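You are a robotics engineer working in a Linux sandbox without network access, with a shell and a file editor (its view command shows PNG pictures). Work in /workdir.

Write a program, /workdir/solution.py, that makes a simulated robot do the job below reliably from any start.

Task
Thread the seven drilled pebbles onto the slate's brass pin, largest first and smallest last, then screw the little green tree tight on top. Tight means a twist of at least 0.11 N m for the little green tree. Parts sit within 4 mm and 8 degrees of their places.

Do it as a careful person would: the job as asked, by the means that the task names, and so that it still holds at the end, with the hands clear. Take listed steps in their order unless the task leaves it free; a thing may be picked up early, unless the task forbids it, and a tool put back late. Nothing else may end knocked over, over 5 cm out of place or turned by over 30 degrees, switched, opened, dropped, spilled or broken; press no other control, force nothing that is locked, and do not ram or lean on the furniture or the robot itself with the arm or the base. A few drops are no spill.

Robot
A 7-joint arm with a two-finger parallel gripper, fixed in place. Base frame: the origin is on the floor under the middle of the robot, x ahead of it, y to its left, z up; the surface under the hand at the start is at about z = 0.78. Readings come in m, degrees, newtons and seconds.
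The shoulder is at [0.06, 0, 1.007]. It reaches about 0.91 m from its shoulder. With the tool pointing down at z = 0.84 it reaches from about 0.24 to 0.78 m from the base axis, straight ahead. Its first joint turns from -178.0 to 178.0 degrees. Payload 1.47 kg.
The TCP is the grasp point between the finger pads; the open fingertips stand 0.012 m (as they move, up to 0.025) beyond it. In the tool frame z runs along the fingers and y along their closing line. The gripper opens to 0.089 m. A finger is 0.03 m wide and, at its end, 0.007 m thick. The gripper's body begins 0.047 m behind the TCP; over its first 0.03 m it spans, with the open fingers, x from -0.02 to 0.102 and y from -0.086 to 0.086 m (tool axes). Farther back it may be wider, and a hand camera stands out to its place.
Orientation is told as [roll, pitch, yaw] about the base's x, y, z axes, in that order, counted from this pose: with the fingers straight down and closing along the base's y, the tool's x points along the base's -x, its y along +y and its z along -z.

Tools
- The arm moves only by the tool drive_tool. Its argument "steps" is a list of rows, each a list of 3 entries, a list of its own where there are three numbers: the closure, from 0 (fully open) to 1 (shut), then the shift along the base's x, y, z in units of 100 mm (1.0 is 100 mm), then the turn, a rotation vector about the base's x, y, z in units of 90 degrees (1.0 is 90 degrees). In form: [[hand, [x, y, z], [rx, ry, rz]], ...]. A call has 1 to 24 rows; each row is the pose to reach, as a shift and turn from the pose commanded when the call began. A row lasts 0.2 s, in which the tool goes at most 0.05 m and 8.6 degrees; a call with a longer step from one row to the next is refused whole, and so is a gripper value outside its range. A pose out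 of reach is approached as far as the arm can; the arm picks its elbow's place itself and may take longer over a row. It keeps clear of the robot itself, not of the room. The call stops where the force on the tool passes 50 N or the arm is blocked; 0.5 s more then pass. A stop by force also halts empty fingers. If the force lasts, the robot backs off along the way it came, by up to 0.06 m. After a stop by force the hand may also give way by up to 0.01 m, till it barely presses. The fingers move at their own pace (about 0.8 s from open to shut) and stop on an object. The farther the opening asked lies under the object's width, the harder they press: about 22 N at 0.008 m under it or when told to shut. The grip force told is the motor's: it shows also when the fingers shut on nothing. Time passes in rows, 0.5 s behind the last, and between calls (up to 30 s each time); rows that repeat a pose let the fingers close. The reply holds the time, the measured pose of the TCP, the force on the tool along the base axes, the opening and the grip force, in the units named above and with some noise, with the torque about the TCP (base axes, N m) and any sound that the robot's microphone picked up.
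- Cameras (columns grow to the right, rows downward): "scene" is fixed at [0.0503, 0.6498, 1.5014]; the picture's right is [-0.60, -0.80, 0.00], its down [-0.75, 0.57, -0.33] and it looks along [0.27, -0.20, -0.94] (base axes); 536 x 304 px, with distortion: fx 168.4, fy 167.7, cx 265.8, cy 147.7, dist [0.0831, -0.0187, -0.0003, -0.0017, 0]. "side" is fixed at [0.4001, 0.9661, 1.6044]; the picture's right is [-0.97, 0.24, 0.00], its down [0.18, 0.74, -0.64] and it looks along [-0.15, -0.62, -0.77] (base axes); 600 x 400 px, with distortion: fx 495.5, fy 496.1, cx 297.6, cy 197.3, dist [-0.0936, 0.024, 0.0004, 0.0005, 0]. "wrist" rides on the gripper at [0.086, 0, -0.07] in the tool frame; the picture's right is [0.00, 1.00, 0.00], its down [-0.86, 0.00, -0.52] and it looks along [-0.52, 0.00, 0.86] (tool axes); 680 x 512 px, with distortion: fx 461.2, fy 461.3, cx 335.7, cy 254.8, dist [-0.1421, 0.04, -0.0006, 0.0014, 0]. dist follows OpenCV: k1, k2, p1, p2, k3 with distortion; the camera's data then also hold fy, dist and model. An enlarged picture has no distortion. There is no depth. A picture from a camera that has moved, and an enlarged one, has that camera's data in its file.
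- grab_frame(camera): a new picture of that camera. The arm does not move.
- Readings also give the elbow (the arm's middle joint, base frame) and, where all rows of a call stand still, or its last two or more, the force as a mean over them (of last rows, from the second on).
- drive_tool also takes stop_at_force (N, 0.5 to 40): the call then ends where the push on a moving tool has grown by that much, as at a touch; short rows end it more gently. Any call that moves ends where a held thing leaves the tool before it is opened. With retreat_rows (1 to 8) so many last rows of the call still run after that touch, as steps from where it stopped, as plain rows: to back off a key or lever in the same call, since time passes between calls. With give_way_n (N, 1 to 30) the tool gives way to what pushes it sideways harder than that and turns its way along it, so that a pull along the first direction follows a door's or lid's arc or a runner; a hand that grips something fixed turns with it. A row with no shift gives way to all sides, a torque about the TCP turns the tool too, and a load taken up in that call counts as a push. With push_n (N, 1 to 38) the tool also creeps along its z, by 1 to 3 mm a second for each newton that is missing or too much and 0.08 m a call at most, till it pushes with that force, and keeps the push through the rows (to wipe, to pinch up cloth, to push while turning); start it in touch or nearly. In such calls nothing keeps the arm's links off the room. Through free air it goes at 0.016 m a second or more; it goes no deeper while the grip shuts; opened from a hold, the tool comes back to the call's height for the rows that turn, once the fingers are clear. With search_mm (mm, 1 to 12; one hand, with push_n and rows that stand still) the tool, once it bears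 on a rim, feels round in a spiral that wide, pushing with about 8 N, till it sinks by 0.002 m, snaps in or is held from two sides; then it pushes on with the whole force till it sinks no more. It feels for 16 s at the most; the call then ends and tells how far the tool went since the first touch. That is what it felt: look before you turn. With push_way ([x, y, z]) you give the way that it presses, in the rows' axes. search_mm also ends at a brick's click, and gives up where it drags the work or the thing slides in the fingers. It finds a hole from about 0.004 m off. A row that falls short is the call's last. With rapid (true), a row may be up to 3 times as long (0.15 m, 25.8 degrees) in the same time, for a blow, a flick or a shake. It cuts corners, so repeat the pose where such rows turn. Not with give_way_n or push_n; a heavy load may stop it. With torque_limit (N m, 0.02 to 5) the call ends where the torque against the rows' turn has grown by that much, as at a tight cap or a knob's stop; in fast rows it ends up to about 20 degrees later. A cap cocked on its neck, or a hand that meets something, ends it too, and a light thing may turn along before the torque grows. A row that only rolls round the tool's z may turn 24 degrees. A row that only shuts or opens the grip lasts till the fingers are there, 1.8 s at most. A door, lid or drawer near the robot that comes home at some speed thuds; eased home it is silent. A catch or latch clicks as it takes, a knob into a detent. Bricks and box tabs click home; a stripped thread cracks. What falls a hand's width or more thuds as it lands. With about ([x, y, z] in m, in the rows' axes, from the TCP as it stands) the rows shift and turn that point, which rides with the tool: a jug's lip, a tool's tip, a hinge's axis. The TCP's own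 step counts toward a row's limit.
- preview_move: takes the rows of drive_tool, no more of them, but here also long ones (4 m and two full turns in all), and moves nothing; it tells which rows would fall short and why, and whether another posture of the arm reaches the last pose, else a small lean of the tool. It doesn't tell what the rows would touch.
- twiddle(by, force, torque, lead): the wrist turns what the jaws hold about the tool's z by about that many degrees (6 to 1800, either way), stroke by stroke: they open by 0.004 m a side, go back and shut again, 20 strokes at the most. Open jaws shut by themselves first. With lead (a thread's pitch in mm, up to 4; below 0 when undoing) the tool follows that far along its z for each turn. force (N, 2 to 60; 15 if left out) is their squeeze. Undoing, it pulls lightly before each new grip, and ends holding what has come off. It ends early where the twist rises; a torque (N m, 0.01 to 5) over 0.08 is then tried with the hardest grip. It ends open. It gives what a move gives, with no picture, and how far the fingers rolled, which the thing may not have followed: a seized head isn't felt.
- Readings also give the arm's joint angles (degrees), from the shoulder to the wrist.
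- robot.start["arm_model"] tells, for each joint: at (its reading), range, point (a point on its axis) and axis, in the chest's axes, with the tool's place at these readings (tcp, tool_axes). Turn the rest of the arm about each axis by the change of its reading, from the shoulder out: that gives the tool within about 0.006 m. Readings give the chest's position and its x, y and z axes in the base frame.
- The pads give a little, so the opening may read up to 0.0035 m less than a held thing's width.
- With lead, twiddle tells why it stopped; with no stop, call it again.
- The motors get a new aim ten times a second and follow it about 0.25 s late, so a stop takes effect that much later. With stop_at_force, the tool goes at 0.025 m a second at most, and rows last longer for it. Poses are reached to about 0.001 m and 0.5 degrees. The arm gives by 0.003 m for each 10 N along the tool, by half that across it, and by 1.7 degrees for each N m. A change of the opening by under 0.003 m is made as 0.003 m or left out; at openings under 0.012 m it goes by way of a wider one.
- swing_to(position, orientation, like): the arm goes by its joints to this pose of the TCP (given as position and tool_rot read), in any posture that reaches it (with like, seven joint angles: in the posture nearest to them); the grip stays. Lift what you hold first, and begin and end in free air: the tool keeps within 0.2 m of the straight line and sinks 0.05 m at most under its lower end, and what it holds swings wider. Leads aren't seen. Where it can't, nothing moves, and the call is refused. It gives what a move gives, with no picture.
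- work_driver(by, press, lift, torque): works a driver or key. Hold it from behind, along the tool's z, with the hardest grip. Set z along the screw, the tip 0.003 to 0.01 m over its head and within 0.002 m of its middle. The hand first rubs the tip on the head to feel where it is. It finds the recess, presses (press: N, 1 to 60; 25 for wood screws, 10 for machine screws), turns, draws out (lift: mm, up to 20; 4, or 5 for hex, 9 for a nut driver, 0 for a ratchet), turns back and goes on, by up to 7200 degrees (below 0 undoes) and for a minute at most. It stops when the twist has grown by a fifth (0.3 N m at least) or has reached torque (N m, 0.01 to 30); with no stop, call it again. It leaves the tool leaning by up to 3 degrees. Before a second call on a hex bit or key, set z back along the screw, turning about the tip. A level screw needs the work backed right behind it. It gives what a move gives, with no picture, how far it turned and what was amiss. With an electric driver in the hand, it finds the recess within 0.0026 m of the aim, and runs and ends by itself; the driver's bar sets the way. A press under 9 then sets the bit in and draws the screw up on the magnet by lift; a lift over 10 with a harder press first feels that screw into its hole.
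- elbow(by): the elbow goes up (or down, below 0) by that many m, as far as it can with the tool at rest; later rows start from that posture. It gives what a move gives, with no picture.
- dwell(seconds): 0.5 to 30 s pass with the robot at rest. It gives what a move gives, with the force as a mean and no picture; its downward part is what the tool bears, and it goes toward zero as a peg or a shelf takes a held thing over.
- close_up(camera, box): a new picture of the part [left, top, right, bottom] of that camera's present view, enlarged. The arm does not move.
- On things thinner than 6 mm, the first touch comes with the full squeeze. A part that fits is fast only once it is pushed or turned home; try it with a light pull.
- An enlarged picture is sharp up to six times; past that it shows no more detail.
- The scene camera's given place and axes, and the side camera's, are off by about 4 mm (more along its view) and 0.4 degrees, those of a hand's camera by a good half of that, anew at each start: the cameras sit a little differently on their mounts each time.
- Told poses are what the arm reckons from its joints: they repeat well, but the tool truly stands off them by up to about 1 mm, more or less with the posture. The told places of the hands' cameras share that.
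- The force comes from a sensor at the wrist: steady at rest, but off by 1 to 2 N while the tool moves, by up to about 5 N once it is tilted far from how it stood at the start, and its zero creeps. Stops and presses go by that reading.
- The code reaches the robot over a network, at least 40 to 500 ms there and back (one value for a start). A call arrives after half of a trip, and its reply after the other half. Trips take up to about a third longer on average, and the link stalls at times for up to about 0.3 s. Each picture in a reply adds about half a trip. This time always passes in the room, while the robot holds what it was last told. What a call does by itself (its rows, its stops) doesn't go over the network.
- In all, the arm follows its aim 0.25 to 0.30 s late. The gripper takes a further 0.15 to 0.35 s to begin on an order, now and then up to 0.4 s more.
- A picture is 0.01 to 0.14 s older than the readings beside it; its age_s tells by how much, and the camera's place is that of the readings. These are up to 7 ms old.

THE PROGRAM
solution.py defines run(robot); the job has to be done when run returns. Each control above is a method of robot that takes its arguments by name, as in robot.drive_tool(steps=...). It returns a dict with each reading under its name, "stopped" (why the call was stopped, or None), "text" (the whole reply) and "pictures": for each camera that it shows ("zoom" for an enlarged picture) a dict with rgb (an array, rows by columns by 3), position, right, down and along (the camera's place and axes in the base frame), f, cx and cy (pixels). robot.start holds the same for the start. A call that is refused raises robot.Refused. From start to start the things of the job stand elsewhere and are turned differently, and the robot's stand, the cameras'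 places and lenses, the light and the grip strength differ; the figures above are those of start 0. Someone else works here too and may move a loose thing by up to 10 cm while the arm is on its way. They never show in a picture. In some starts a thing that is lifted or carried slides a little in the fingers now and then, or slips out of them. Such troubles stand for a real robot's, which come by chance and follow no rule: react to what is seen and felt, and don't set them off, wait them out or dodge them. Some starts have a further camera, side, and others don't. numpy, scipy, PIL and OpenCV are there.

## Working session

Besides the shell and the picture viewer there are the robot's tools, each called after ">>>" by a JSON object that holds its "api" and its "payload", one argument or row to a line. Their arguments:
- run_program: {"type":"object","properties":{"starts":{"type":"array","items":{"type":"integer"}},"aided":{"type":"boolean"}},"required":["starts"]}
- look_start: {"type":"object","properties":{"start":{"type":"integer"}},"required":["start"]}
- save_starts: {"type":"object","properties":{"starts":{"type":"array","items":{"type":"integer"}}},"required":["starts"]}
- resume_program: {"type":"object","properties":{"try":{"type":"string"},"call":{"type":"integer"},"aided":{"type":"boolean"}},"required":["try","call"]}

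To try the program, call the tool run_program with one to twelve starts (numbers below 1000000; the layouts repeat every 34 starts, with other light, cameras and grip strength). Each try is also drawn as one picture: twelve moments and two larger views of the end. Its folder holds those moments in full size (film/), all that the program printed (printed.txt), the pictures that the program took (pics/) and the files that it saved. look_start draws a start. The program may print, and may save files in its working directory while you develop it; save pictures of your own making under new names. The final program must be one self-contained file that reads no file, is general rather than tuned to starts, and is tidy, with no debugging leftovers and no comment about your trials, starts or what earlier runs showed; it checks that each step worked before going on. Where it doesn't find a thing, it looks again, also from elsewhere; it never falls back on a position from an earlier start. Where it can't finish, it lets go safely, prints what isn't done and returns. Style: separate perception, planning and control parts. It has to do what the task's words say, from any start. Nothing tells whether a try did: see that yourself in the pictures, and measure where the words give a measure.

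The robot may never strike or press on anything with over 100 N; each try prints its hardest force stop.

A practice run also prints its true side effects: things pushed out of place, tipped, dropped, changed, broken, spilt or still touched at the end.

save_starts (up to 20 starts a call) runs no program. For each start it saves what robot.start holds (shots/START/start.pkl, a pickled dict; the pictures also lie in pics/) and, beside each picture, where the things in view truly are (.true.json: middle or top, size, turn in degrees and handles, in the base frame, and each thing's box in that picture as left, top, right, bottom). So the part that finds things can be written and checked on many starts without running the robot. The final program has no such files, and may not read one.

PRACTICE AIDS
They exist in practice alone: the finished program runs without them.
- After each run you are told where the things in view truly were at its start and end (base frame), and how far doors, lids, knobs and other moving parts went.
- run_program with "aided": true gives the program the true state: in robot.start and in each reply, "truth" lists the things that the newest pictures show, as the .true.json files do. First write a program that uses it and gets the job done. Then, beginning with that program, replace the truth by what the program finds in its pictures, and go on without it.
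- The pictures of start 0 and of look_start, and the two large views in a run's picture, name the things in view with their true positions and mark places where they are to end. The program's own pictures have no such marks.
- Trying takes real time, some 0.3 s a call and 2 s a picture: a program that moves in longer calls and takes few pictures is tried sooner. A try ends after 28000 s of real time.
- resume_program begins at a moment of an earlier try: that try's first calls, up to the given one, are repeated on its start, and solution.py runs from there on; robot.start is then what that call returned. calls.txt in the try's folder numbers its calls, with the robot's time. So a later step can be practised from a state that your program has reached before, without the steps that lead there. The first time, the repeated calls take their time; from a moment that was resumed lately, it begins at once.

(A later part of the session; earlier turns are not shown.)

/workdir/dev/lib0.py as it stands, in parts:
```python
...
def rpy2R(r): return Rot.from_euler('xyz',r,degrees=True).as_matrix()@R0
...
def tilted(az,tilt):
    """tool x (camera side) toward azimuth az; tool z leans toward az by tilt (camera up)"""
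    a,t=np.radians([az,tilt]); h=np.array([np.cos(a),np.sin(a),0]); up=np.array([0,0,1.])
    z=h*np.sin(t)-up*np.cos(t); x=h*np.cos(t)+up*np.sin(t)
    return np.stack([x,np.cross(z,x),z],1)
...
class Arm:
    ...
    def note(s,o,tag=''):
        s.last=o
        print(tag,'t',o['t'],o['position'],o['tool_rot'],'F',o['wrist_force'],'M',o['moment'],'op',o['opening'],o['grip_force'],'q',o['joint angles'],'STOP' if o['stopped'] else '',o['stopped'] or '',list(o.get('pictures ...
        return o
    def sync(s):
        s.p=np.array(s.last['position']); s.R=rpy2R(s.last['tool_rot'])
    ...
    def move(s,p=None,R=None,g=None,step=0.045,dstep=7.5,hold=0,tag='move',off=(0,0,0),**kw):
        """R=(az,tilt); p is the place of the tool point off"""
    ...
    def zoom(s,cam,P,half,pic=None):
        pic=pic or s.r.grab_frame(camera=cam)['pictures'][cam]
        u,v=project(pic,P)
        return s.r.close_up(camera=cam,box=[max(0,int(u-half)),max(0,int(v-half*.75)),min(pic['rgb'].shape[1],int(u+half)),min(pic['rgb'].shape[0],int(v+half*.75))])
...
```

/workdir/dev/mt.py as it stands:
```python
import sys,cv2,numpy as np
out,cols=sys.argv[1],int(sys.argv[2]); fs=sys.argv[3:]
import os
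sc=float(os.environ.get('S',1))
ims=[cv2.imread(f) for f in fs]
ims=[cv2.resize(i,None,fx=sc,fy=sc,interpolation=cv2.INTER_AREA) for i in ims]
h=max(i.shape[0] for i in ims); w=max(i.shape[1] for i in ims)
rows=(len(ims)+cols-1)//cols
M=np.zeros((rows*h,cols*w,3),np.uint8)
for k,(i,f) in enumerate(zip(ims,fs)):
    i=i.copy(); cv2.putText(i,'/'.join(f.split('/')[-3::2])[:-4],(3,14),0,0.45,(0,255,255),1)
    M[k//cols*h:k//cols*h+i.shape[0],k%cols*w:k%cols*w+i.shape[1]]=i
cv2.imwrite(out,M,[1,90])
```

View /workdir/dev/a.jpg

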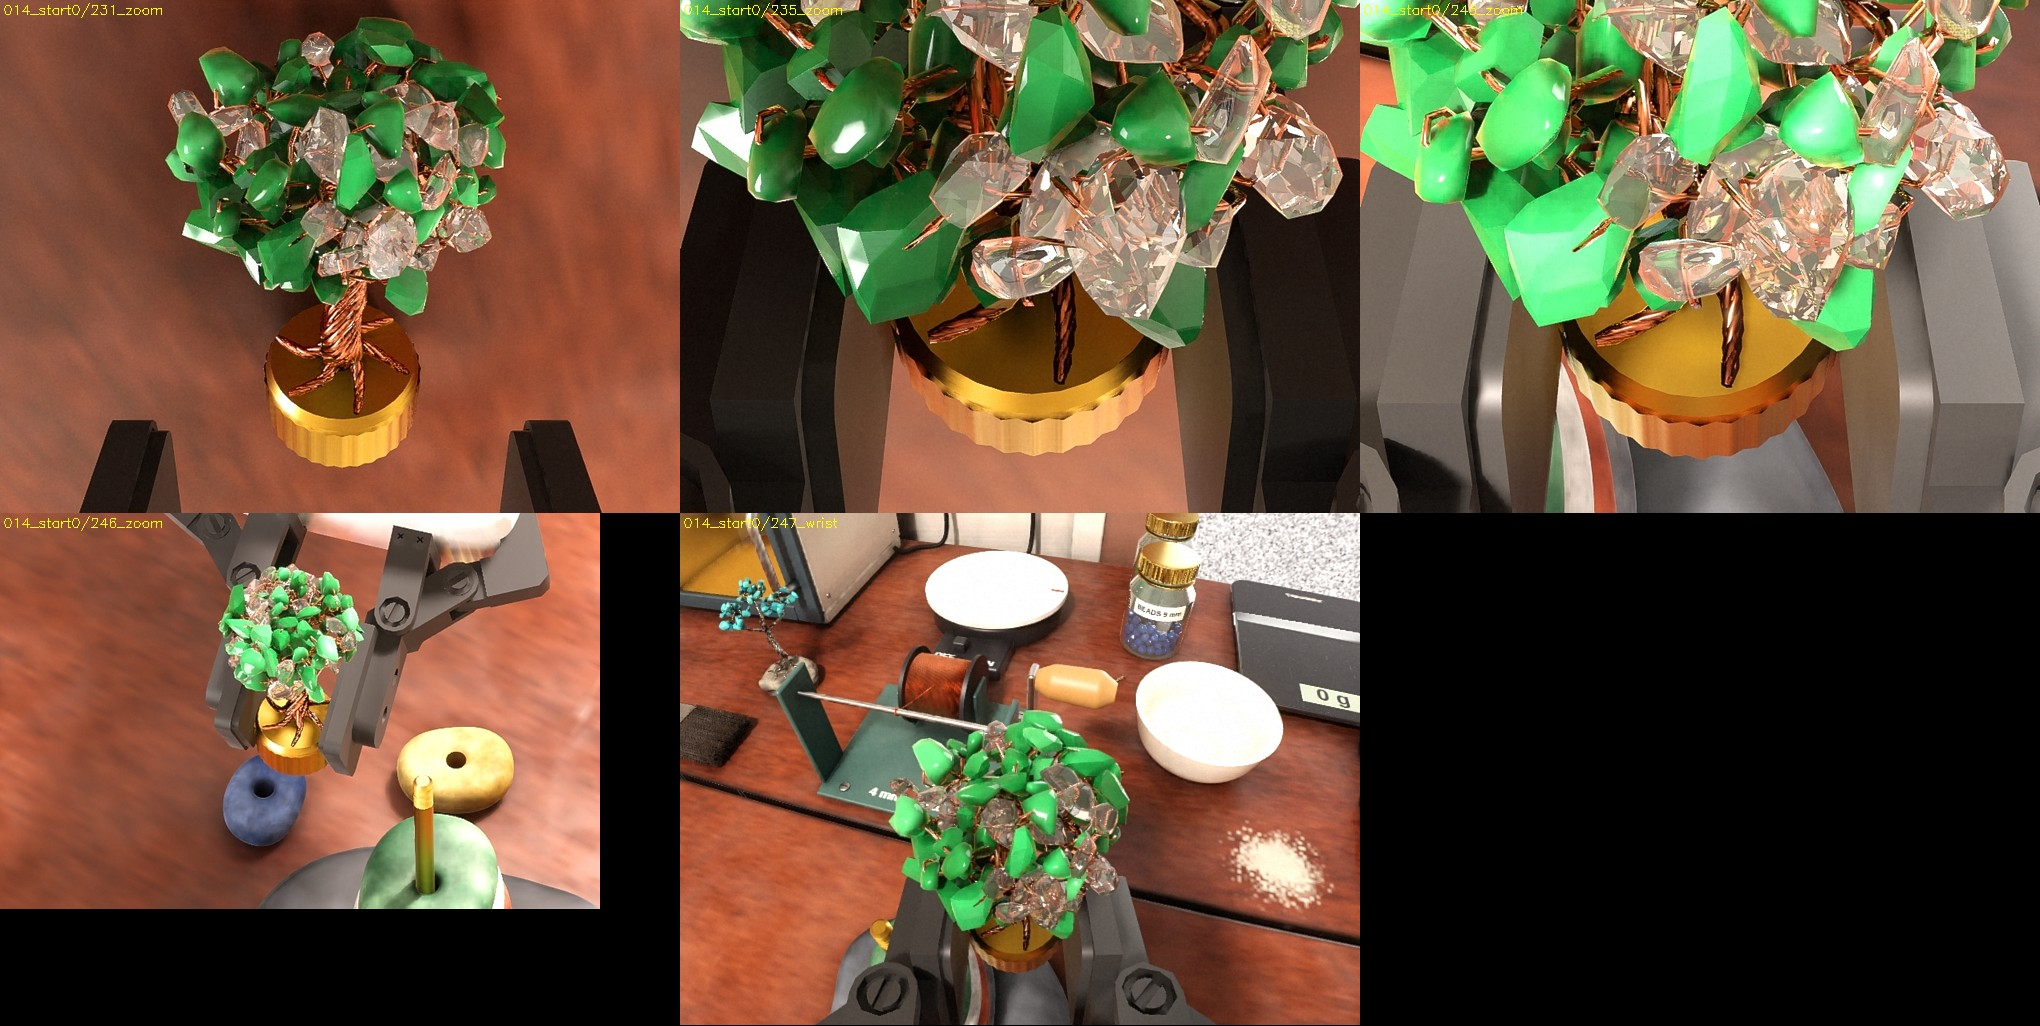

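```bash
cd /workdir; ls; ls dev runs; cat dev/lib0.py; echo -----; cat dev/run1.py; echo -----; cat dev/run3.py
```

```text
dev
pics
runs
shots
solution.py
start0
dev:
a.jpg
b.jpg
layout.py
lib0.py
m_scene_0.jpg
m_scene_1.jpg
m_scene_2.jpg
m_side_0.jpg
m_side_1.jpg
m_side_2.jpg
m_wrist_0.jpg
m_wrist_1.jpg
m_wrist_2.jpg
m_wrist_3.jpg
mont.py
mt.py
p.sh
prof.py
run1.py
run2.py
run3.py
stats.py
top.jpg
tri.py

runs:
003_start2
004_start0
005_start0
006_start0
007_start0
008_start0
009_start0
010_start0
011_start0
012_start0
013_start0
014_start0
import numpy as np, cv2, pickle
from scipy.spatial.transform import Rotation as Rot
R0=np.diag([-1.,1,-1])
def rpy2R(r): return Rot.from_euler('xyz',r,degrees=True).as_matrix()@R0
def R2rpy(R): return Rot.from_matrix(R@R0).as_euler('xyz',degrees=True)
def tilted(az,tilt):
    """tool x (camera side) toward azimuth az; tool z leans toward az by tilt (camera up)"""
    a,t=np.radians([az,tilt]); h=np.array([np.cos(a),np.sin(a),0]); up=np.array([0,0,1.])
    z=h*np.sin(t)-up*np.cos(t); x=h*np.cos(t)+up*np.sin(t)
    return np.stack([x,np.cross(z,x),z],1)
def project(p,P):
    P=np.asarray(P,float)-p['position']
    a=P@p['right']/(P@p['along']); b=P@p['down']/(P@p['along'])
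    k1,k2,p1,p2,_=p.get('dist',[0]*5); r2=a*a+b*b; d=1+k1*r2+k2*r2*r2
    return np.stack([p['f']*(a*d+2*p1*a*b+p2*(r2+2*a*a))+p['cx'], p.get('fy',p['f'])*(b*d+p1*(r2+2*b*b)+2*p2*a*b)+p['cy']],-1)
class Arm:
    def __init__(s,robot):
        s.r=robot; s.last=robot.start; s.p=np.array(s.last['position']); s.R=rpy2R(s.last['tool_rot']); s.g=0.0
    def note(s,o,tag=''):
        s.last=o
        print(tag,'t',o['t'],o['position'],o['tool_rot'],'F',o['wrist_force'],'M',o['moment'],'op',o['opening'],o['grip_force'],'q',o['joint angles'],'STOP' if o['stopped'] else '',o['stopped'] or '',list(o.get('pictures',{})))
        return o
    def sync(s):
        s.p=np.array(s.last['position']); s.R=rpy2R(s.last['tool_rot'])
    def ht(s):
        y=s.R[:,1]; az=np.degrees(np.arctan2(y[0],-y[1])); rad=np.degrees(np.arctan2(s.p[1],s.p[0]-.06))
        az=rad+(az-rad+180)%360-180
        h=np.array([np.cos(np.radians(az)),np.sin(np.radians(az)),0])
        return np.array([az,np.degrees(np.arctan2(s.R[:,2]@h,-s.R[2,2]))])
    def move(s,p=None,R=None,g=None,step=0.045,dstep=7.5,hold=0,tag='move',off=(0,0,0),**kw):
        """R=(az,tilt); p is the place of the tool point off"""
        off=np.array(off,float); p0=s.p+s.R@off
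        p=p0 if p is None else np.array(p,float); h0=s.ht(); h1=h0 if R is None else np.array(R,float)
        if g is not None: s.g=g
        n=max(1,int(np.ceil(max(np.linalg.norm(p-p0)/step,np.linalg.norm(h1-h0)/dstep))))
        poses=[]
        for i in range(1,n+1):
            Ri=tilted(*(h0+(h1-h0)*i/n)); poses.append((p0+(p-p0)*i/n-Ri@off,Ri))
        poses+=[poses[-1]]*hold
        while poses:
            part,poses=poses[:24],poses[24:]
            rows=[[s.g,list((q-s.p)*10),list(Rot.from_matrix(Q@s.R.T).as_rotvec()/(np.pi/2))] for q,Q in part]
            o=s.note(s.r.drive_tool(steps=rows,**kw),tag)
            s.p,s.R=part[-1]
            if o['stopped']: s.sync(); return o
            if np.linalg.norm(s.p-o['position'])>0.004 or Rot.from_matrix(rpy2R(o['tool_rot'])@s.R.T).magnitude()>0.03:
                print('SHORT',o['text']); s.sync(); return o
        return o
    def swing(s,p,R,like=None):
        kw={} if like is None else {'like':list(like)}
        o=s.note(s.r.swing_to(position=list(map(float,p)),orientation=list(map(float,R2rpy(R))),**kw),'swing')
        s.p=np.array(p,float); s.R=R
        return o
    def zoom(s,cam,P,half,pic=None):
        pic=pic or s.r.grab_frame(camera=cam)['pictures'][cam]
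        u,v=project(pic,P)
        return s.r.close_up(camera=cam,box=[max(0,int(u-half)),max(0,int(v-half*.75)),min(pic['rgb'].shape[1],int(u+half)),min(pic['rgb'].shape[0],int(v+half*.75))])
def tip(w): return 0.059098+np.sqrt(0.055**2-(w/2+0.026003-0.035)**2)+0.061-0.15
def closure(w):
    a=np.arctan2(0.035465,0.042039)-np.arcsin((w/2+0.026003-0.035)/0.055)
    return float(np.clip(a/0.85,0,1))
def fix(p,d=(0,-0.0025,0.00274),r=(0.00253,0.0003,0.0007)):
    A=np.stack([p['right'],p['down'],p['along']],1); q=dict(p); q['position']=p['position']+A@np.array(d)
    q['right'],q['down'],q['along']=(A@Rot.from_rotvec(r).as_matrix()).T
    return q
def onplane(p,uv,z):
    d=p['along']+p['right']*(uv[0]-p['cx'])/p['f']+p['down']*(uv[1]-p['cy'])/p['f']
    return p['position']+d*(z-p['position'][2])/d[2]
def hole(p,z):
    g=cv2.GaussianBlur(p['rgb'].astype('f').mean(2),(0,0),2)
    r=p['f']*0.004/((p['position'][2]-z))
    s=cv2.GaussianBlur(g,(0,0),r*0.6); m=np.zeros_like(s); m[:60]=m[-60:]=1e3; m[:,:100]=m[:,-100:]=1e3
    v,u=np.unravel_index((s+m).argmin(),s.shape)
    yy,xx=np.mgrid[:g.shape[0],:g.shape[1]]; d=np.hypot(xx-u,yy-v)
    ring=np.median(g[(d>1.5*r)&(d<2*r)]); mk=(g<0.5*(ring+g[d<r].min()))&(d<1.6*r)
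    return onplane(p,(xx[mk].mean(),yy[mk].mean()),z), np.sqrt(mk.sum()/np.pi)/r*0.004
-----
def run(robot):
    a=Arm(robot)
    pin=np.array([0.3418,0.5352,0.9345]); TH=36; level=0.8035
    todo=['grey','red','white','green','black','yellow','blue']
    side=robot.start['pictures']['side']
    def true(k,cam):
        return [t for t in robot.grab_frame(camera=cam)['truth'] if t['name'].startswith(k+' drilled')][0]
    for attempt in range(14):
        if not todo: break
        k=todo[0]
        a.move([*a.p[:2],0.99])
        for cam in ('side','wrist'):
            t=true(k,cam); c=np.array(t['centre']); L,W,H=t['size']; print(t)
            rad=np.degrees(np.arctan2(c[1],c[0]-.06)); az=rad+(t['yaw']-rad+90)%180-90
            R=tilted(az,TH); h=np.array([np.cos(np.radians(az)),np.sin(np.radians(az)),0]); th=np.radians(TH)
            corner=R@np.array([-0.015,0,tip(W)-0.0005])
            G=np.array([c[0],c[1],0.7815])-0.003*h-corner
            if cam=='side': a.move([c[0],c[1],0.99],(az,TH),g=0)
            a.move(G+[0,0,0.04],(az,TH),hold=1)
        a.move(G,g=max(0,1-(W+0.02)/0.089),hold=1)
        a.move(g=1,hold=2,tag='grip')
        robot.grab_frame(camera='wrist')
        if a.move(G+[0,0,0.2])['stopped']: continue
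        R=tilted(60,TH)
        P=np.r_[pin[:2]-0.003*np.array([.5,.87]),G[2]-0.78+pin[2]+0.006]
        if a.move(P+[0,0,0.02],(60,TH))['stopped']: continue
        a.move(P,hold=2)
        t=true(k,'wrist'); print(t)
        P[:2]+=pin[:2]-t['centre'][:2]; F0=np.array(a.last['wrist_force'])
        a.move(P,hold=1); a.zoom('wrist',pin+[0,0,H+0.006],60)
        for dz in (0.009,0.013,0.017,0.022,0.026):
            for rep in range(3):
                o=a.move(P-[0,0,dz],step=0.002,stop_at_force=4,hold=2,tag='thread')
                F=np.array(o['wrist_force'])-F0
                if np.hypot(*F[:2])>0.8: P[:2]+=F[:2]/np.hypot(*F[:2])*0.0006
                if not o['stopped']: break
            if o['stopped']: break
            if o['position'][2]<G[2]+level-0.78+0.006: break
        o=a.move([P[0],P[1],G[2]+level-0.78-0.006],step=0.005,stop_at_force=4,tag='lower')
        print('level',o['position'][2]-G[2]+0.78)
        if o['position'][2]-G[2]+0.78>level+0.006: return
        level=o['position'][2]-G[2]+0.78+H
        a.move(g=max(0,1-(W+0.016)/0.089),hold=1,tag='open')
        a.move([*a.p[:2],0.99]); todo.pop(0); print(true(k,'wrist'))
    a.zoom('side',pin-[0,0,0.05],60,side)
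    a.move(pin+[0,0,0.03],(57,0),hold=1)
    a.zoom('wrist',pin,120)
-----
def hv(az): return np.array([np.cos(np.radians(az)),np.sin(np.radians(az)),0])
def run(robot):
    a=Arm(robot); a.g=0.5
    side=robot.grab_frame(camera='side')['pictures']['side']
    def true(cam='wrist'):
        return [t for t in robot.grab_frame(camera=cam)['truth'] if 'little' in t['name'] or 'slate' in t['name']]
    c=np.array([0.335,0.29,0.799]); az=-64; up=np.array([0,0,1.])
    u=hv(az)*np.cos(np.radians(10))+up*np.sin(np.radians(10)); nut=c-0.0275*u
    R=tilted(az,-10); G=nut-R@np.array([-0.009,0,0.0135]); print(G)
    a.move([*a.p[:2],1.0]); a.move([G[0],G[1],1.0],(az,-10))
    a.move(G+[0,0,0.04],hold=1); a.zoom('wrist',c,170)
    a.move(G,hold=1,step=0.01); a.move(g=1,hold=2,tag='grip')
    a.zoom('wrist',nut,110); print(true())
    loc=rpy2R(a.last['tool_rot']).T@(nut-0.0075*u-a.last['position']); print('loc',loc)
    a.move(G+[0,0,0.2],step=0.02); print(true())
    pin=np.array([0.3418,0.5352,0.935])
    a.move([0.30,0.45,1.0],(60,0)); 
    a.move(pin+[0,0,0.03],(60,70),off=loc,hold=2); print(true())
    a.move(pin+[0,0,0.006],off=loc,hold=2)
    a.zoom('wrist',pin+[0,0,0.012],110); a.zoom('side',pin+[0,0,0.02],50,side); print(true())
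```

View /workdir/start0/pics/000_side.png

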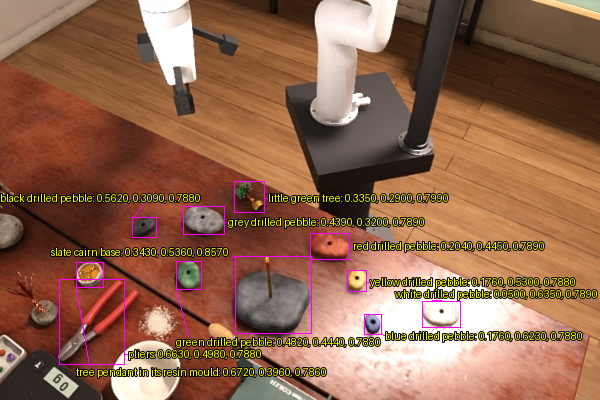

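```bash
cd /workdir; cat dev/p.sh; cat > dev/run4.py <<'E'
def hv(az): return np.array([np.cos(np.radians(az)),np.sin(np.radians(az)),0])
def run(robot):
    a=Arm(robot); a.g=0.5
    side=robot.grab_frame(camera='side')['pictures']['side']
    def true(cam='side'):
        return [t for t in robot.grab_frame(camera=cam)['truth'] if 'little' in t['name'] or 'slate' in t['name']]
    c=np.array([0.335,0.29,0.799]); az=-64; up=np.array([0,0,1.])
    u=hv(az)*np.cos(np.radians(10))+up*np.sin(np.radians(10)); nut=c-0.0275*u
    R=tilted(az,-10); G=nut-R@np.array([-0.009,0,0.0145]); print(G)
    a.move([*a.p[:2],1.0]); a.move([G[0],G[1],1.0],(az,-10))
    a.move(G+[0,0,0.04],hold=1)
    a.move(G,hold=1,step=0.01); a.move(g=1,hold=2,tag='grip')
    loc=rpy2R(a.last['tool_rot']).T@(nut-0.0075*u-a.last['position']); print('loc',loc)
    a.move(G+[0,0,0.2],step=0.02)
    pin=np.array([0.3418,0.5352,0.935])
    a.move([0.30,0.45,1.0],(110,0)); 
    a.move(pin+[0,0,0.03],(110,70),off=loc,hold=2)
    a.move(pin+[0,0,0.004],off=loc,hold=2)
    t=true(); print(t)
    c=np.array([x for x in t if 'little' in x['name']][0]['centre'])
    P=pin+np.r_[pin[:2]-c[:2],0]
    a.move(P+[0,0,0.004],off=loc,hold=2); print(true())
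    a.zoom('side',pin+[0,0,0.02],50,side)
    o=a.move(P-[0,0,0.008],off=loc,step=0.001,stop_at_force=3,tag='touch'); print(o['text']); print(true())
    a.zoom('side',pin+[0,0,0.02],50,side)
    for h in (85,60,35,10):
        o=a.move(None,(h,70),off=loc,hold=2,push_n=4,push_way=[0,0,-1],tag='turn'); print(o['text']); a.sync(); print(true())
    a.zoom('side',pin+[0,0,0.02],50,side)
    o=a.move(a.p+[0,0,0.003],step=0.001,stop_at_force=3,hold=2,tag='pull'); print(true())
E
cat dev/lib0.py dev/run4.py > solution.py
```

```text
#!/bin/bash
# last run's printout, shortened
d=${1:-$(ls -d /workdir/runs/* | tail -1)}
sed 's/ q \[[^]]*\]//; s/; the commanded.*//; s/stopped in row//; s/the force on the tool changed by as much as was asked/force/' $d/printed.txt | cut -c1-${W:-170}
```

>>> {"api": "run_program", "payload": {
  "starts": [0],
  "aided": true
}}

```text
start 0: the program ran to its end; ended at 40 s after 29 calls; force stops 0; side effects: cairn tree is still touched; picture: runs/015_start0/film.png
truly, at the start (base frame, m): slate cairn base middle [0.343, 0.536, 0.857], turned -32.0 degrees; grey drilled pebble middle [0.439, 0.32, 0.789], turned 143.0 degrees; red drilled pebble middle [0.204, 0.445, 0.789], turned -32.0 degrees; white drilled pebble middle [0.05, 0.635, 0.789], turned 159.0 degrees; green drilled pebble middle [0.482, 0.444, 0.788], turned -79.0 degrees; black drilled pebble middle [0.562, 0.309, 0.788], turned 27.0 degrees; yellow drilled pebble middle [0.176, 0.53, 0.788], turned 52.0 degrees; blue drilled pebble middle [0.176, 0.623, 0.788], turned -94.0 degrees; little green tree middle [0.335, 0.29, 0.799], turned 116.0 degrees; tree pendant in its resin mould middle [0.672, 0.396, 0.786], turned -45.0 degrees; pliers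 middle [0.663, 0.498, 0.788], turned 45.0 degrees
truly, at the end (base frame, m): slate cairn base middle [0.345, 0.536, 0.857], turned -34.0 degrees; grey drilled pebble middle [0.439, 0.32, 0.789], turned 143.0 degrees; red drilled pebble middle [0.204, 0.445, 0.789], turned -32.0 degrees; white drilled pebble middle [0.05, 0.635, 0.789], turned 159.0 degrees; green drilled pebble middle [0.482, 0.444, 0.788], turned -79.0 degrees; black drilled pebble middle [0.562, 0.309, 0.788], turned 27.0 degrees; yellow drilled pebble middle [0.176, 0.53, 0.788], turned 52.0 degrees; blue drilled pebble middle [0.176, 0.623, 0.788], turned -94.0 degrees; little green tree middle [0.343, 0.535, 0.963], turned -116.0 degrees; coiler crank middle [0.419, 0.649, 0.899], turned to 0.0 degrees (shut 0.0, open 360.0); coiler reel middle [0.408, 0.762, 0.82], turned to 0.0 degrees (shut 0.0, open 360.0); bead dish middle [0.565, 0.637, 0.806], turned -45.0 degrees; twisted copper offcut middle [0.517, 0.737, 0.781], turned -45.0 degrees; twisted brass offcut middle [0.557, 0.748, 0.781], turned -45.0 degrees; turntable switch middle [0.452, 0.832, 0.802], slid to 0.0 (shut 0.0, open 0.016); pliers middle [0.663, 0.498, 0.788], turned 45.0 degrees
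truly, parts that move: coiler crank turns from 0 (shut) to 360 (open) degrees: 0 at the start, 0 to 0 on the way, 0 at the end; coiler reel turns from 0 (shut) to 360 (open) degrees: 0 at the start, 0 to 0 on the way, 0 at the end; turntable switch slides from 0 (shut) to 16 (open) mm: 0 at the start, 0 to 0 on the way, 0 at the end
nts allow a turn about the tool's z of: [340.0, 0.0]
chest position: [0.0, -0.0001, 1.007]
chest axes: [[1.0, 0.0, 0.0], [0.0, 1.0, 0.0], [0.0, 0.0, 1.0]]
[{'name': 'slate cairn base', 'centre': [0.345, 0.536, 0.857], 'size': [0.137, 0.114, 0.155], 'yaw': -34.0, 'tilt': 0, 'foot_top_z': [0.78, 0.935]}, {'name': 'little green tree', 'centre': [0.343, 0.536, 0.963], 'size': [0.044, 0.044, 0.07], 'yaw': -116.0, 'tilt': 0, 'foot_top_z': [0.928, 0.998]}]
turn t 37.6 [0.3379, 0.5254, 0.9483] [-0.5, 69.8, -117.0] F [-0.1, 2.5, 3.6] M [0.0, -0.16, 0.02] op 0.0248 22.3 q [60.9, 7.6, 1.0, 127.1, 176.3, 24.5, -177.1]   []
SHORT t: 37.6
position: [0.3379, 0.5254, 0.9483]
tool_rot: [-0.5, 69.8, -117.0]
wrist_force: [-0.1, 2.5, 3.6]
moment: [0.0, -0.16, 0.02]
opening: 0.0248
grip_force: 22.3
joint angles: [60.9, 7.6, 1.0, 127.1, 176.3, 24.5, -177.1]
elbow: [0.1029, 0.0801, 1.2901]
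out of reach, approached as far as the arm can: row 1 (row 1: joint 5, 7 at its end (1 is at the shoulder); short by 0.001 m and 7.0 degrees)
joints allow a turn about the tool's z of: [340.0, 0.0]
chest position: [0.0, -0.0001, 1.007]
chest axes: [[1.0, 0.0, 0.0], [0.0, 1.0, 0.0], [0.0, 0.0, 1.0]]
t: 37.6
position: [0.3379, 0.5254, 0.9483]
tool_rot: [-0.5, 69.8, -117.0]
wrist_force: [-0.1, 2.5, 3.6]
moment: [0.0, -0.16, 0.02]
opening: 0.0248
grip_force: 22.3
joint angles: [60.9, 7.6, 1.0, 127.1, 176.3, 24.5, -177.1]
elbow: [0.1029, 0.0801, 1.2901]
out of reach, approached as far as the arm can: row 1 (row 1: joint 5, 7 at its end (1 is at the shoulder); short by 0.001 m and 7.0 degrees)
joints allow a turn about the tool's z of: [340.0, 0.0]
chest position: [0.0, -0.0001, 1.007]
chest axes: [[1.0, 0.0, 0.0], [0.0, 1.0, 0.0], [0.0, 0.0, 1.0]]
[{'name': 'slate cairn base', 'centre': [0.345, 0.536, 0.857], 'size': [0.137, 0.114, 0.155], 'yaw': -34.0, 'tilt': 0, 'foot_top_z': [0.78, 0.935]}, {'name': 'little green tree', 'centre': [0.343, 0.536, 0.963], 'size': [0.044, 0.044, 0.07], 'yaw': -116.0, 'tilt': 0, 'foot_top_z': [0.928, 0.998]}]
pull t 39.7 [0.3378, 0.5252, 0.9483] [-0.6, 69.7, -116.9] F [-1.3, 3.0, 0.9] M [-0.02, -0.04, 0.06] op 0.0248 22.2 q [61.4, 7.6, 0.5, 127.1, 175.8, 24.4, -176.6]   []
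[{'name': 'slate cairn base', 'centre': [0.345, 0.536, 0.857], 'size': [0.137, 0.114, 0.155], 'yaw': -34.0, 'tilt': 0, 'foot_top_z': [0.78, 0.935]}, {'name': 'little green tree', 'centre': [0.343, 0.535, 0.963], 'size': [0.044, 0.044, 0.07], 'yaw': -116.0, 'tilt': 0, 'foot_top_z': [0.928, 0.998]}]
```

```bash
cd /workdir; grep -E "^(move|grip|touch|turn|pull|\[\{|out of|loc|stopped)" runs/015_start0/printed.txt | sed "s/'size': [^]]*\], //g; s/'name': //g" | cut -c1-260; ls runs/015_start0/pics; python3 dev/mt.py dev/a.jpg 3 runs/015_start0/pics/*zoom.png
```

```text
move t 1.5 [0.428, 0.221, 0.9998] [0.1, 0.0, 0.1] F [0.0, 0.1, 0.0] M [-0.02, 0.0, 0.01] op 0.044 0.0 q [46.3, -9.1, -14.4, 121.1, -2.4, 67.8, -147.1]   []
move t 6.9 [0.3559, 0.2811, 1.0001] [-0.1, -7.5, -177.7] F [0.2, -0.1, 0.1] M [0.0, 0.03, 0.01] op 0.044 0.1 q [35.4, -8.3, 5.2, 119.5, 5.6, 74.7, 36.4]   []
move t 9.4 [0.3281, 0.3045, 0.9994] [0.2, -9.9, 115.9] F [0.3, -0.2, -0.3] M [0.04, 0.01, 0.0] op 0.044 0.1 q [34.4, -15.9, 8.5, 128.8, 13.2, 64.9, 101.3]   []
move t 11.1 [0.328, 0.3038, 0.8469] [0.0, -10.0, 116.0] F [0.0, 0.1, 0.3] M [-0.03, -0.01, 0.01] op 0.044 0.1 q [34.5, -2.9, 10.7, 143.1, 16.6, 37.6, 96.2]   []
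move t 12.9 [0.328, 0.3037, 0.8067] [0.0, -10.0, 116.0] F [-0.2, 0.0, 0.1] M [0.0, -0.04, 0.0] op 0.044 0.1 q [34.6, 3.2, 11.1, 144.6, 17.8, 30.1, 94.4]   []
grip t 14.7 [0.328, 0.3037, 0.8069] [0.0, -10.0, 116.0] F [-0.3, -0.2, 0.2] M [0.0, -0.05, 0.0] op 0.0248 22.2 q [34.6, 3.1, 11.1, 144.6, 17.8, 30.1, 94.4]   []
loc [-0.01636903 -0.00028587  0.01707962]
move t 17.5 [0.3281, 0.3039, 1.0071] [0.0, -10.1, 116.0] F [0.0, -0.2, -1.0] M [0.04, 0.01, 0.0] op 0.0248 22.3 q [32.2, -16.5, 10.2, 128.1, 13.8, 66.0, 100.7]   []
move t 22.9 [0.3005, 0.4502, 1.0003] [-0.1, -0.1, -70.1] F [0.2, -0.1, -0.6] M [-0.02, 0.0, 0.0] op 0.0248 22.1 q [42.3, 7.2, 20.7, 103.3, -2.7, 70.1, -46.1]   []
move t 26.0 [0.346, 0.5254, 0.9864] [-0.1, 70.1, -70.0] F [-0.4, -0.4, -0.7] M [0.0, -0.03, -0.06] op 0.0248 22.0 q [31.8, 13.7, 14.2, 117.9, 88.1, 55.9, -126.7]   []
move t 27.2 [0.3458, 0.5255, 0.9603] [-0.1, 70.0, -70.0] F [0.2, -0.4, -0.5] M [-0.04, -0.02, 0.02] op 0.0248 22.0 q [31.8, 16.4, 14.4, 118.2, 89.6, 55.3, -130.4]   []
[{'slate cairn base', 'centre': [0.343, 0.536, 0.857], 'yaw': -32.0, 'tilt': 0, 'foot_top_z': [0.78, 0.935]}, {'little green tree', 'centre': [0.342, 0.536, 0.975], 'yaw': -70.0, 'tilt': 0, 'foot_top_z': [0.94, 1.01]}]
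move t 28.5 [0.3451, 0.5247, 0.9605] [-0.1, 70.0, -70.0] F [-0.1, -0.2, -0.4] M [-0.06, -0.03, -0.01] op 0.0248 21.8 q [31.7, 16.3, 14.4, 118.5, 89.7, 55.4, -130.4]   []
[{'slate cairn base', 'centre': [0.343, 0.536, 0.857], 'yaw': -32.0, 'tilt': 0, 'foot_top_z': [0.78, 0.935]}, {'little green tree', 'centre': [0.341, 0.535, 0.975], 'yaw': -70.0, 'tilt': 0, 'foot_top_z': [0.94, 1.01]}]
touch t 32.1 [0.3455, 0.5246, 0.9491] [-0.3, 70.0, -70.2] F [0.1, 0.2, -0.8] M [-0.11, -0.02, 0.01] op 0.0248 22.7 q [31.7, 17.6, 14.4, 118.5, 90.2, 55.2, -131.9] STOP stopped in row 13: the force on the tool changed by as much as was asked; the commanded pose
grip_force: 22.7
stopped in row 13: the force on the tool changed by as much as was asked; the commanded pose now lies on the row's line, as far along as the tool got
[{'slate cairn base', 'centre': [0.343, 0.536, 0.857], 'yaw': -32.0, 'tilt': 0, 'foot_top_z': [0.78, 0.935]}, {'little green tree', 'centre': [0.342, 0.535, 0.963], 'yaw': -70.0, 'tilt': 0, 'foot_top_z': [0.928, 0.998]}]
turn t 34.1 [0.3409, 0.5251, 0.9486] [0.5, 70.5, -94.7] F [-0.6, 2.4, 3.0] M [0.01, -0.08, 0.0] op 0.0248 21.9 q [37.4, 9.3, 18.6, 127.9, 129.1, 34.4, -148.3]   []
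grip_force: 21.9
[{'slate cairn base', 'centre': [0.344, 0.537, 0.857], 'yaw': -33.0, 'tilt': 0, 'foot_top_z': [0.78, 0.935]}, {'little green tree', 'centre': [0.342, 0.536, 0.963], 'yaw': -95.0, 'tilt': 0, 'foot_top_z': [0.928, 0.998]}]
turn t 35.7 [0.3379, 0.5254, 0.9483] [-0.4, 69.8, -116.9] F [-0.4, 2.6, 3.4] M [0.02, -0.2, -0.01] op 0.0248 22.0 q [60.9, 7.6, 1.0, 127.1, 176.2, 24.5, -177.1]   []
grip_force: 22.0
out of reach, approached as far as the arm can: row 4 (row 4: joint 5, 7 at its end (1 is at the shoulder); short by 0.001 m and 3.0 degrees)
grip_force: 22.0
out of reach, approached as far as the arm can: row 4 (row 4: joint 5, 7 at its end (1 is at the shoulder); short by 0.001 m and 3.0 degrees)
[{'slate cairn base', 'centre': [0.345, 0.536, 0.857], 'yaw': -34.0, 'tilt': 0, 'foot_top_z': [0.78, 0.935]}, {'little green tree', 'centre': [0.343, 0.536, 0.963], 'yaw': -116.0, 'tilt': 0, 'foot_top_z': [0.928, 0.998]}]
turn t 36.7 [0.3379, 0.5254, 0.9483] [-0.5, 69.8, -116.9] F [-0.3, 2.4, 3.7] M [-0.01, -0.17, 0.02] op 0.0248 22.1 q [60.9, 7.6, 1.0, 127.1, 176.2, 24.5, -177.1]   []
grip_force: 22.1
out of reach, approached as far as the arm can: row 1 (row 1: joint 5, 7 at its end (1 is at the shoulder); short by 0.001 m and 7.0 degrees)
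grip_force: 22.1
out of reach, approached as far as the arm can: row 1 (row 1: joint 5, 7 at its end (1 is at the shoulder); short by 0.001 m and 7.0 degrees)
[{'slate cairn base', 'centre': [0.345, 0.536, 0.857], 'yaw': -34.0, 'tilt': 0, 'foot_top_z': [0.78, 0.935]}, {'little green tree', 'centre': [0.343, 0.536, 0.963], 'yaw': -116.0, 'tilt': 0, 'foot_top_z': [0.928, 0.998]}]
turn t 37.6 [0.3379, 0.5254, 0.9483] [-0.5, 69.8, -117.0] F [-0.1, 2.5, 3.6] M [0.0, -0.16, 0.02] op 0.0248 22.3 q [60.9, 7.6, 1.0, 127.1, 176.3, 24.5, -177.1]   []
grip_force: 22.3
out of reach, approached as far as the arm can: row 1 (row 1: joint 5, 7 at its end (1 is at the shoulder); short by 0.001 m and 7.0 degrees)
grip_force: 22.3
out of reach, approached as far as the arm can: row 1 (row 1: joint 5, 7 at its end (1 is at the shoulder); short by 0.001 m and 7.0 degrees)
[{'slate cairn base', 'centre': [0.345, 0.536, 0.857], 'yaw': -34.0, 'tilt': 0, 'foot_top_z': [0.78, 0.935]}, {'little green tree', 'centre': [0.343, 0.536, 0.963], 'yaw': -116.0, 'tilt': 0, 'foot_top_z': [0.928, 0.998]}]
pull t 39.7 [0.3378, 0.5252, 0.9483] [-0.6, 69.7, -116.9] F [-1.3, 3.0, 0.9] M [-0.02, -0.04, 0.06] op 0.0248 22.2 q [61.4, 7.6, 0.5, 127.1, 175.8, 24.4, -176.6]   []
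[{'slate cairn base', 'centre': [0.345, 0.536, 0.857], 'yaw': -34.0, 'tilt': 0, 'foot_top_z': [0.78, 0.935]}, {'little green tree', 'centre': [0.343, 0.535, 0.963], 'yaw': -116.0, 'tilt': 0, 'foot_top_z': [0.928, 0.998]}]
000_scene.json
000_scene.png
000_side.json
000_side.png
000_wrist.json
000_wrist.png
001_side.json
001_side.png
015_side.json
015_side.png
018_side.json
018_side.png
019_zoom.json
019_zoom.png
021_side.json
021_side.png
022_zoom.json
022_zoom.png
025_side.json
025_side.png
027_side.json
027_side.png
029_side.json
029_side.png
031_side.json
031_side.png
032_zoom.json
032_zoom.png
035_side.json
035_side.png
```

View /workdir/dev/a.jpg

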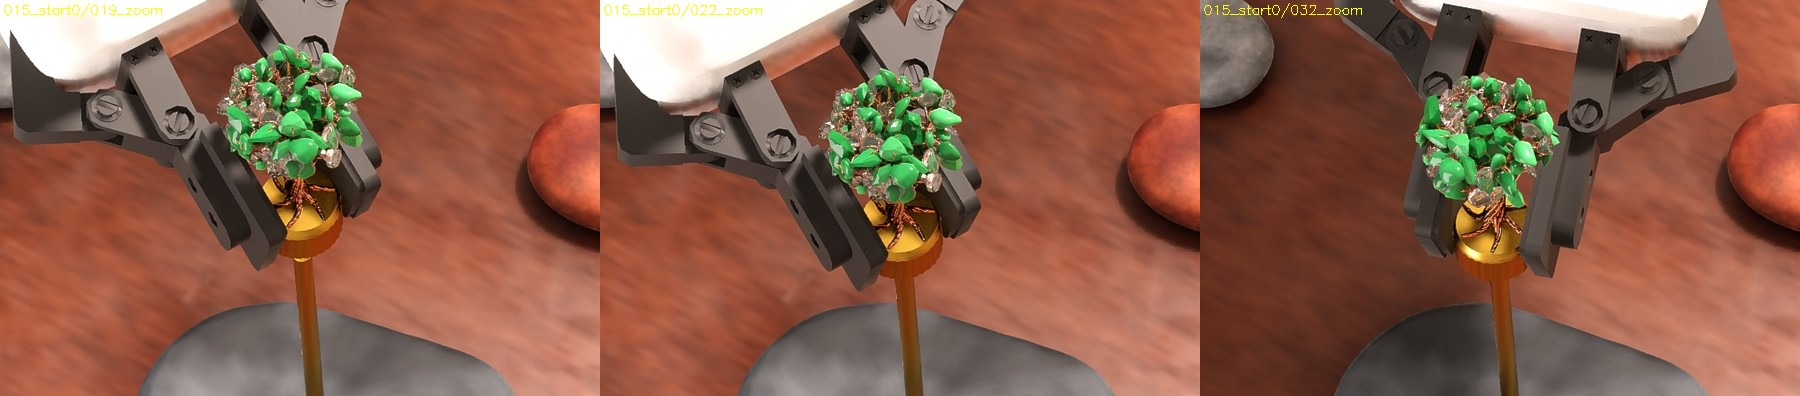

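```bash
cd /workdir; cut -c1-110 runs/015_start0/calls.txt; cat > dev/run5.py <<'E'
def hv(az): return np.array([np.cos(np.radians(az)),np.sin(np.radians(az)),0])
def run(robot):
    a=Arm(robot); a.g=1
    side=robot.grab_frame(camera='side')['pictures']['side']
    def true(cam='side'):
        return [t for t in robot.grab_frame(camera=cam)['truth'] if 'little' in t['name'] or 'slate' in t['name']]
    pin=np.array([0.3418,0.5352,0.935])
    a.move(g=0.35,hold=1,tag='open'); print(true())
    a.move(a.p-0.06*hv(110)+[0,0,0.02]); a.move(a.p+[0,0,0.1]); print(true())
    a.move(pin+[0,0,0.12],(57,0),g=0.2,hold=1); a.zoom('wrist',pin+[0,0,0.03],130)
    a.move([*pin[:2],0.997],hold=1,stop_at_force=4); a.zoom('wrist',pin+[0,0,0.03],170)
    a.move(g=1,hold=2,tag='grip'); print(true()); a.zoom('side',pin+[0,0,0.04],50,side)
    for i in range(3):
        o=a.note(robot.twiddle(by=720,force=15,torque=0.15,lead=1.0),'twiddle'); print(o['text']); print(true()); a.zoom('side',pin+[0,0,0.04],50,side)
E
cat dev/lib0.py dev/run5.py > solution.py
```

```text
1 0.1 s grab_frame
2 1.5 s drive_tool
3 6.9 s drive_tool
4 9.4 s drive_tool
5 11.1 s drive_tool
6 12.9 s drive_tool
7 14.7 s drive_tool
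8 17.5 s drive_tool
9 22.9 s drive_tool
10 26.0 s drive_tool
11 27.2 s drive_tool
12 27.3 s grab_frame
13 28.5 s drive_tool
14 28.6 s grab_frame
15 28.7 s close_up
16 32.1 s drive_tool
17 32.1 s grab_frame
18 32.3 s close_up
19 34.1 s drive_tool
20 34.2 s grab_frame
21 35.7 s drive_tool
22 35.8 s grab_frame
23 36.7 s drive_tool
24 36.7 s grab_frame
25 37.6 s drive_tool
26 37.7 s grab_frame
27 37.9 s close_up
28 39.7 s drive_tool
29 39.8 s grab_frame
```

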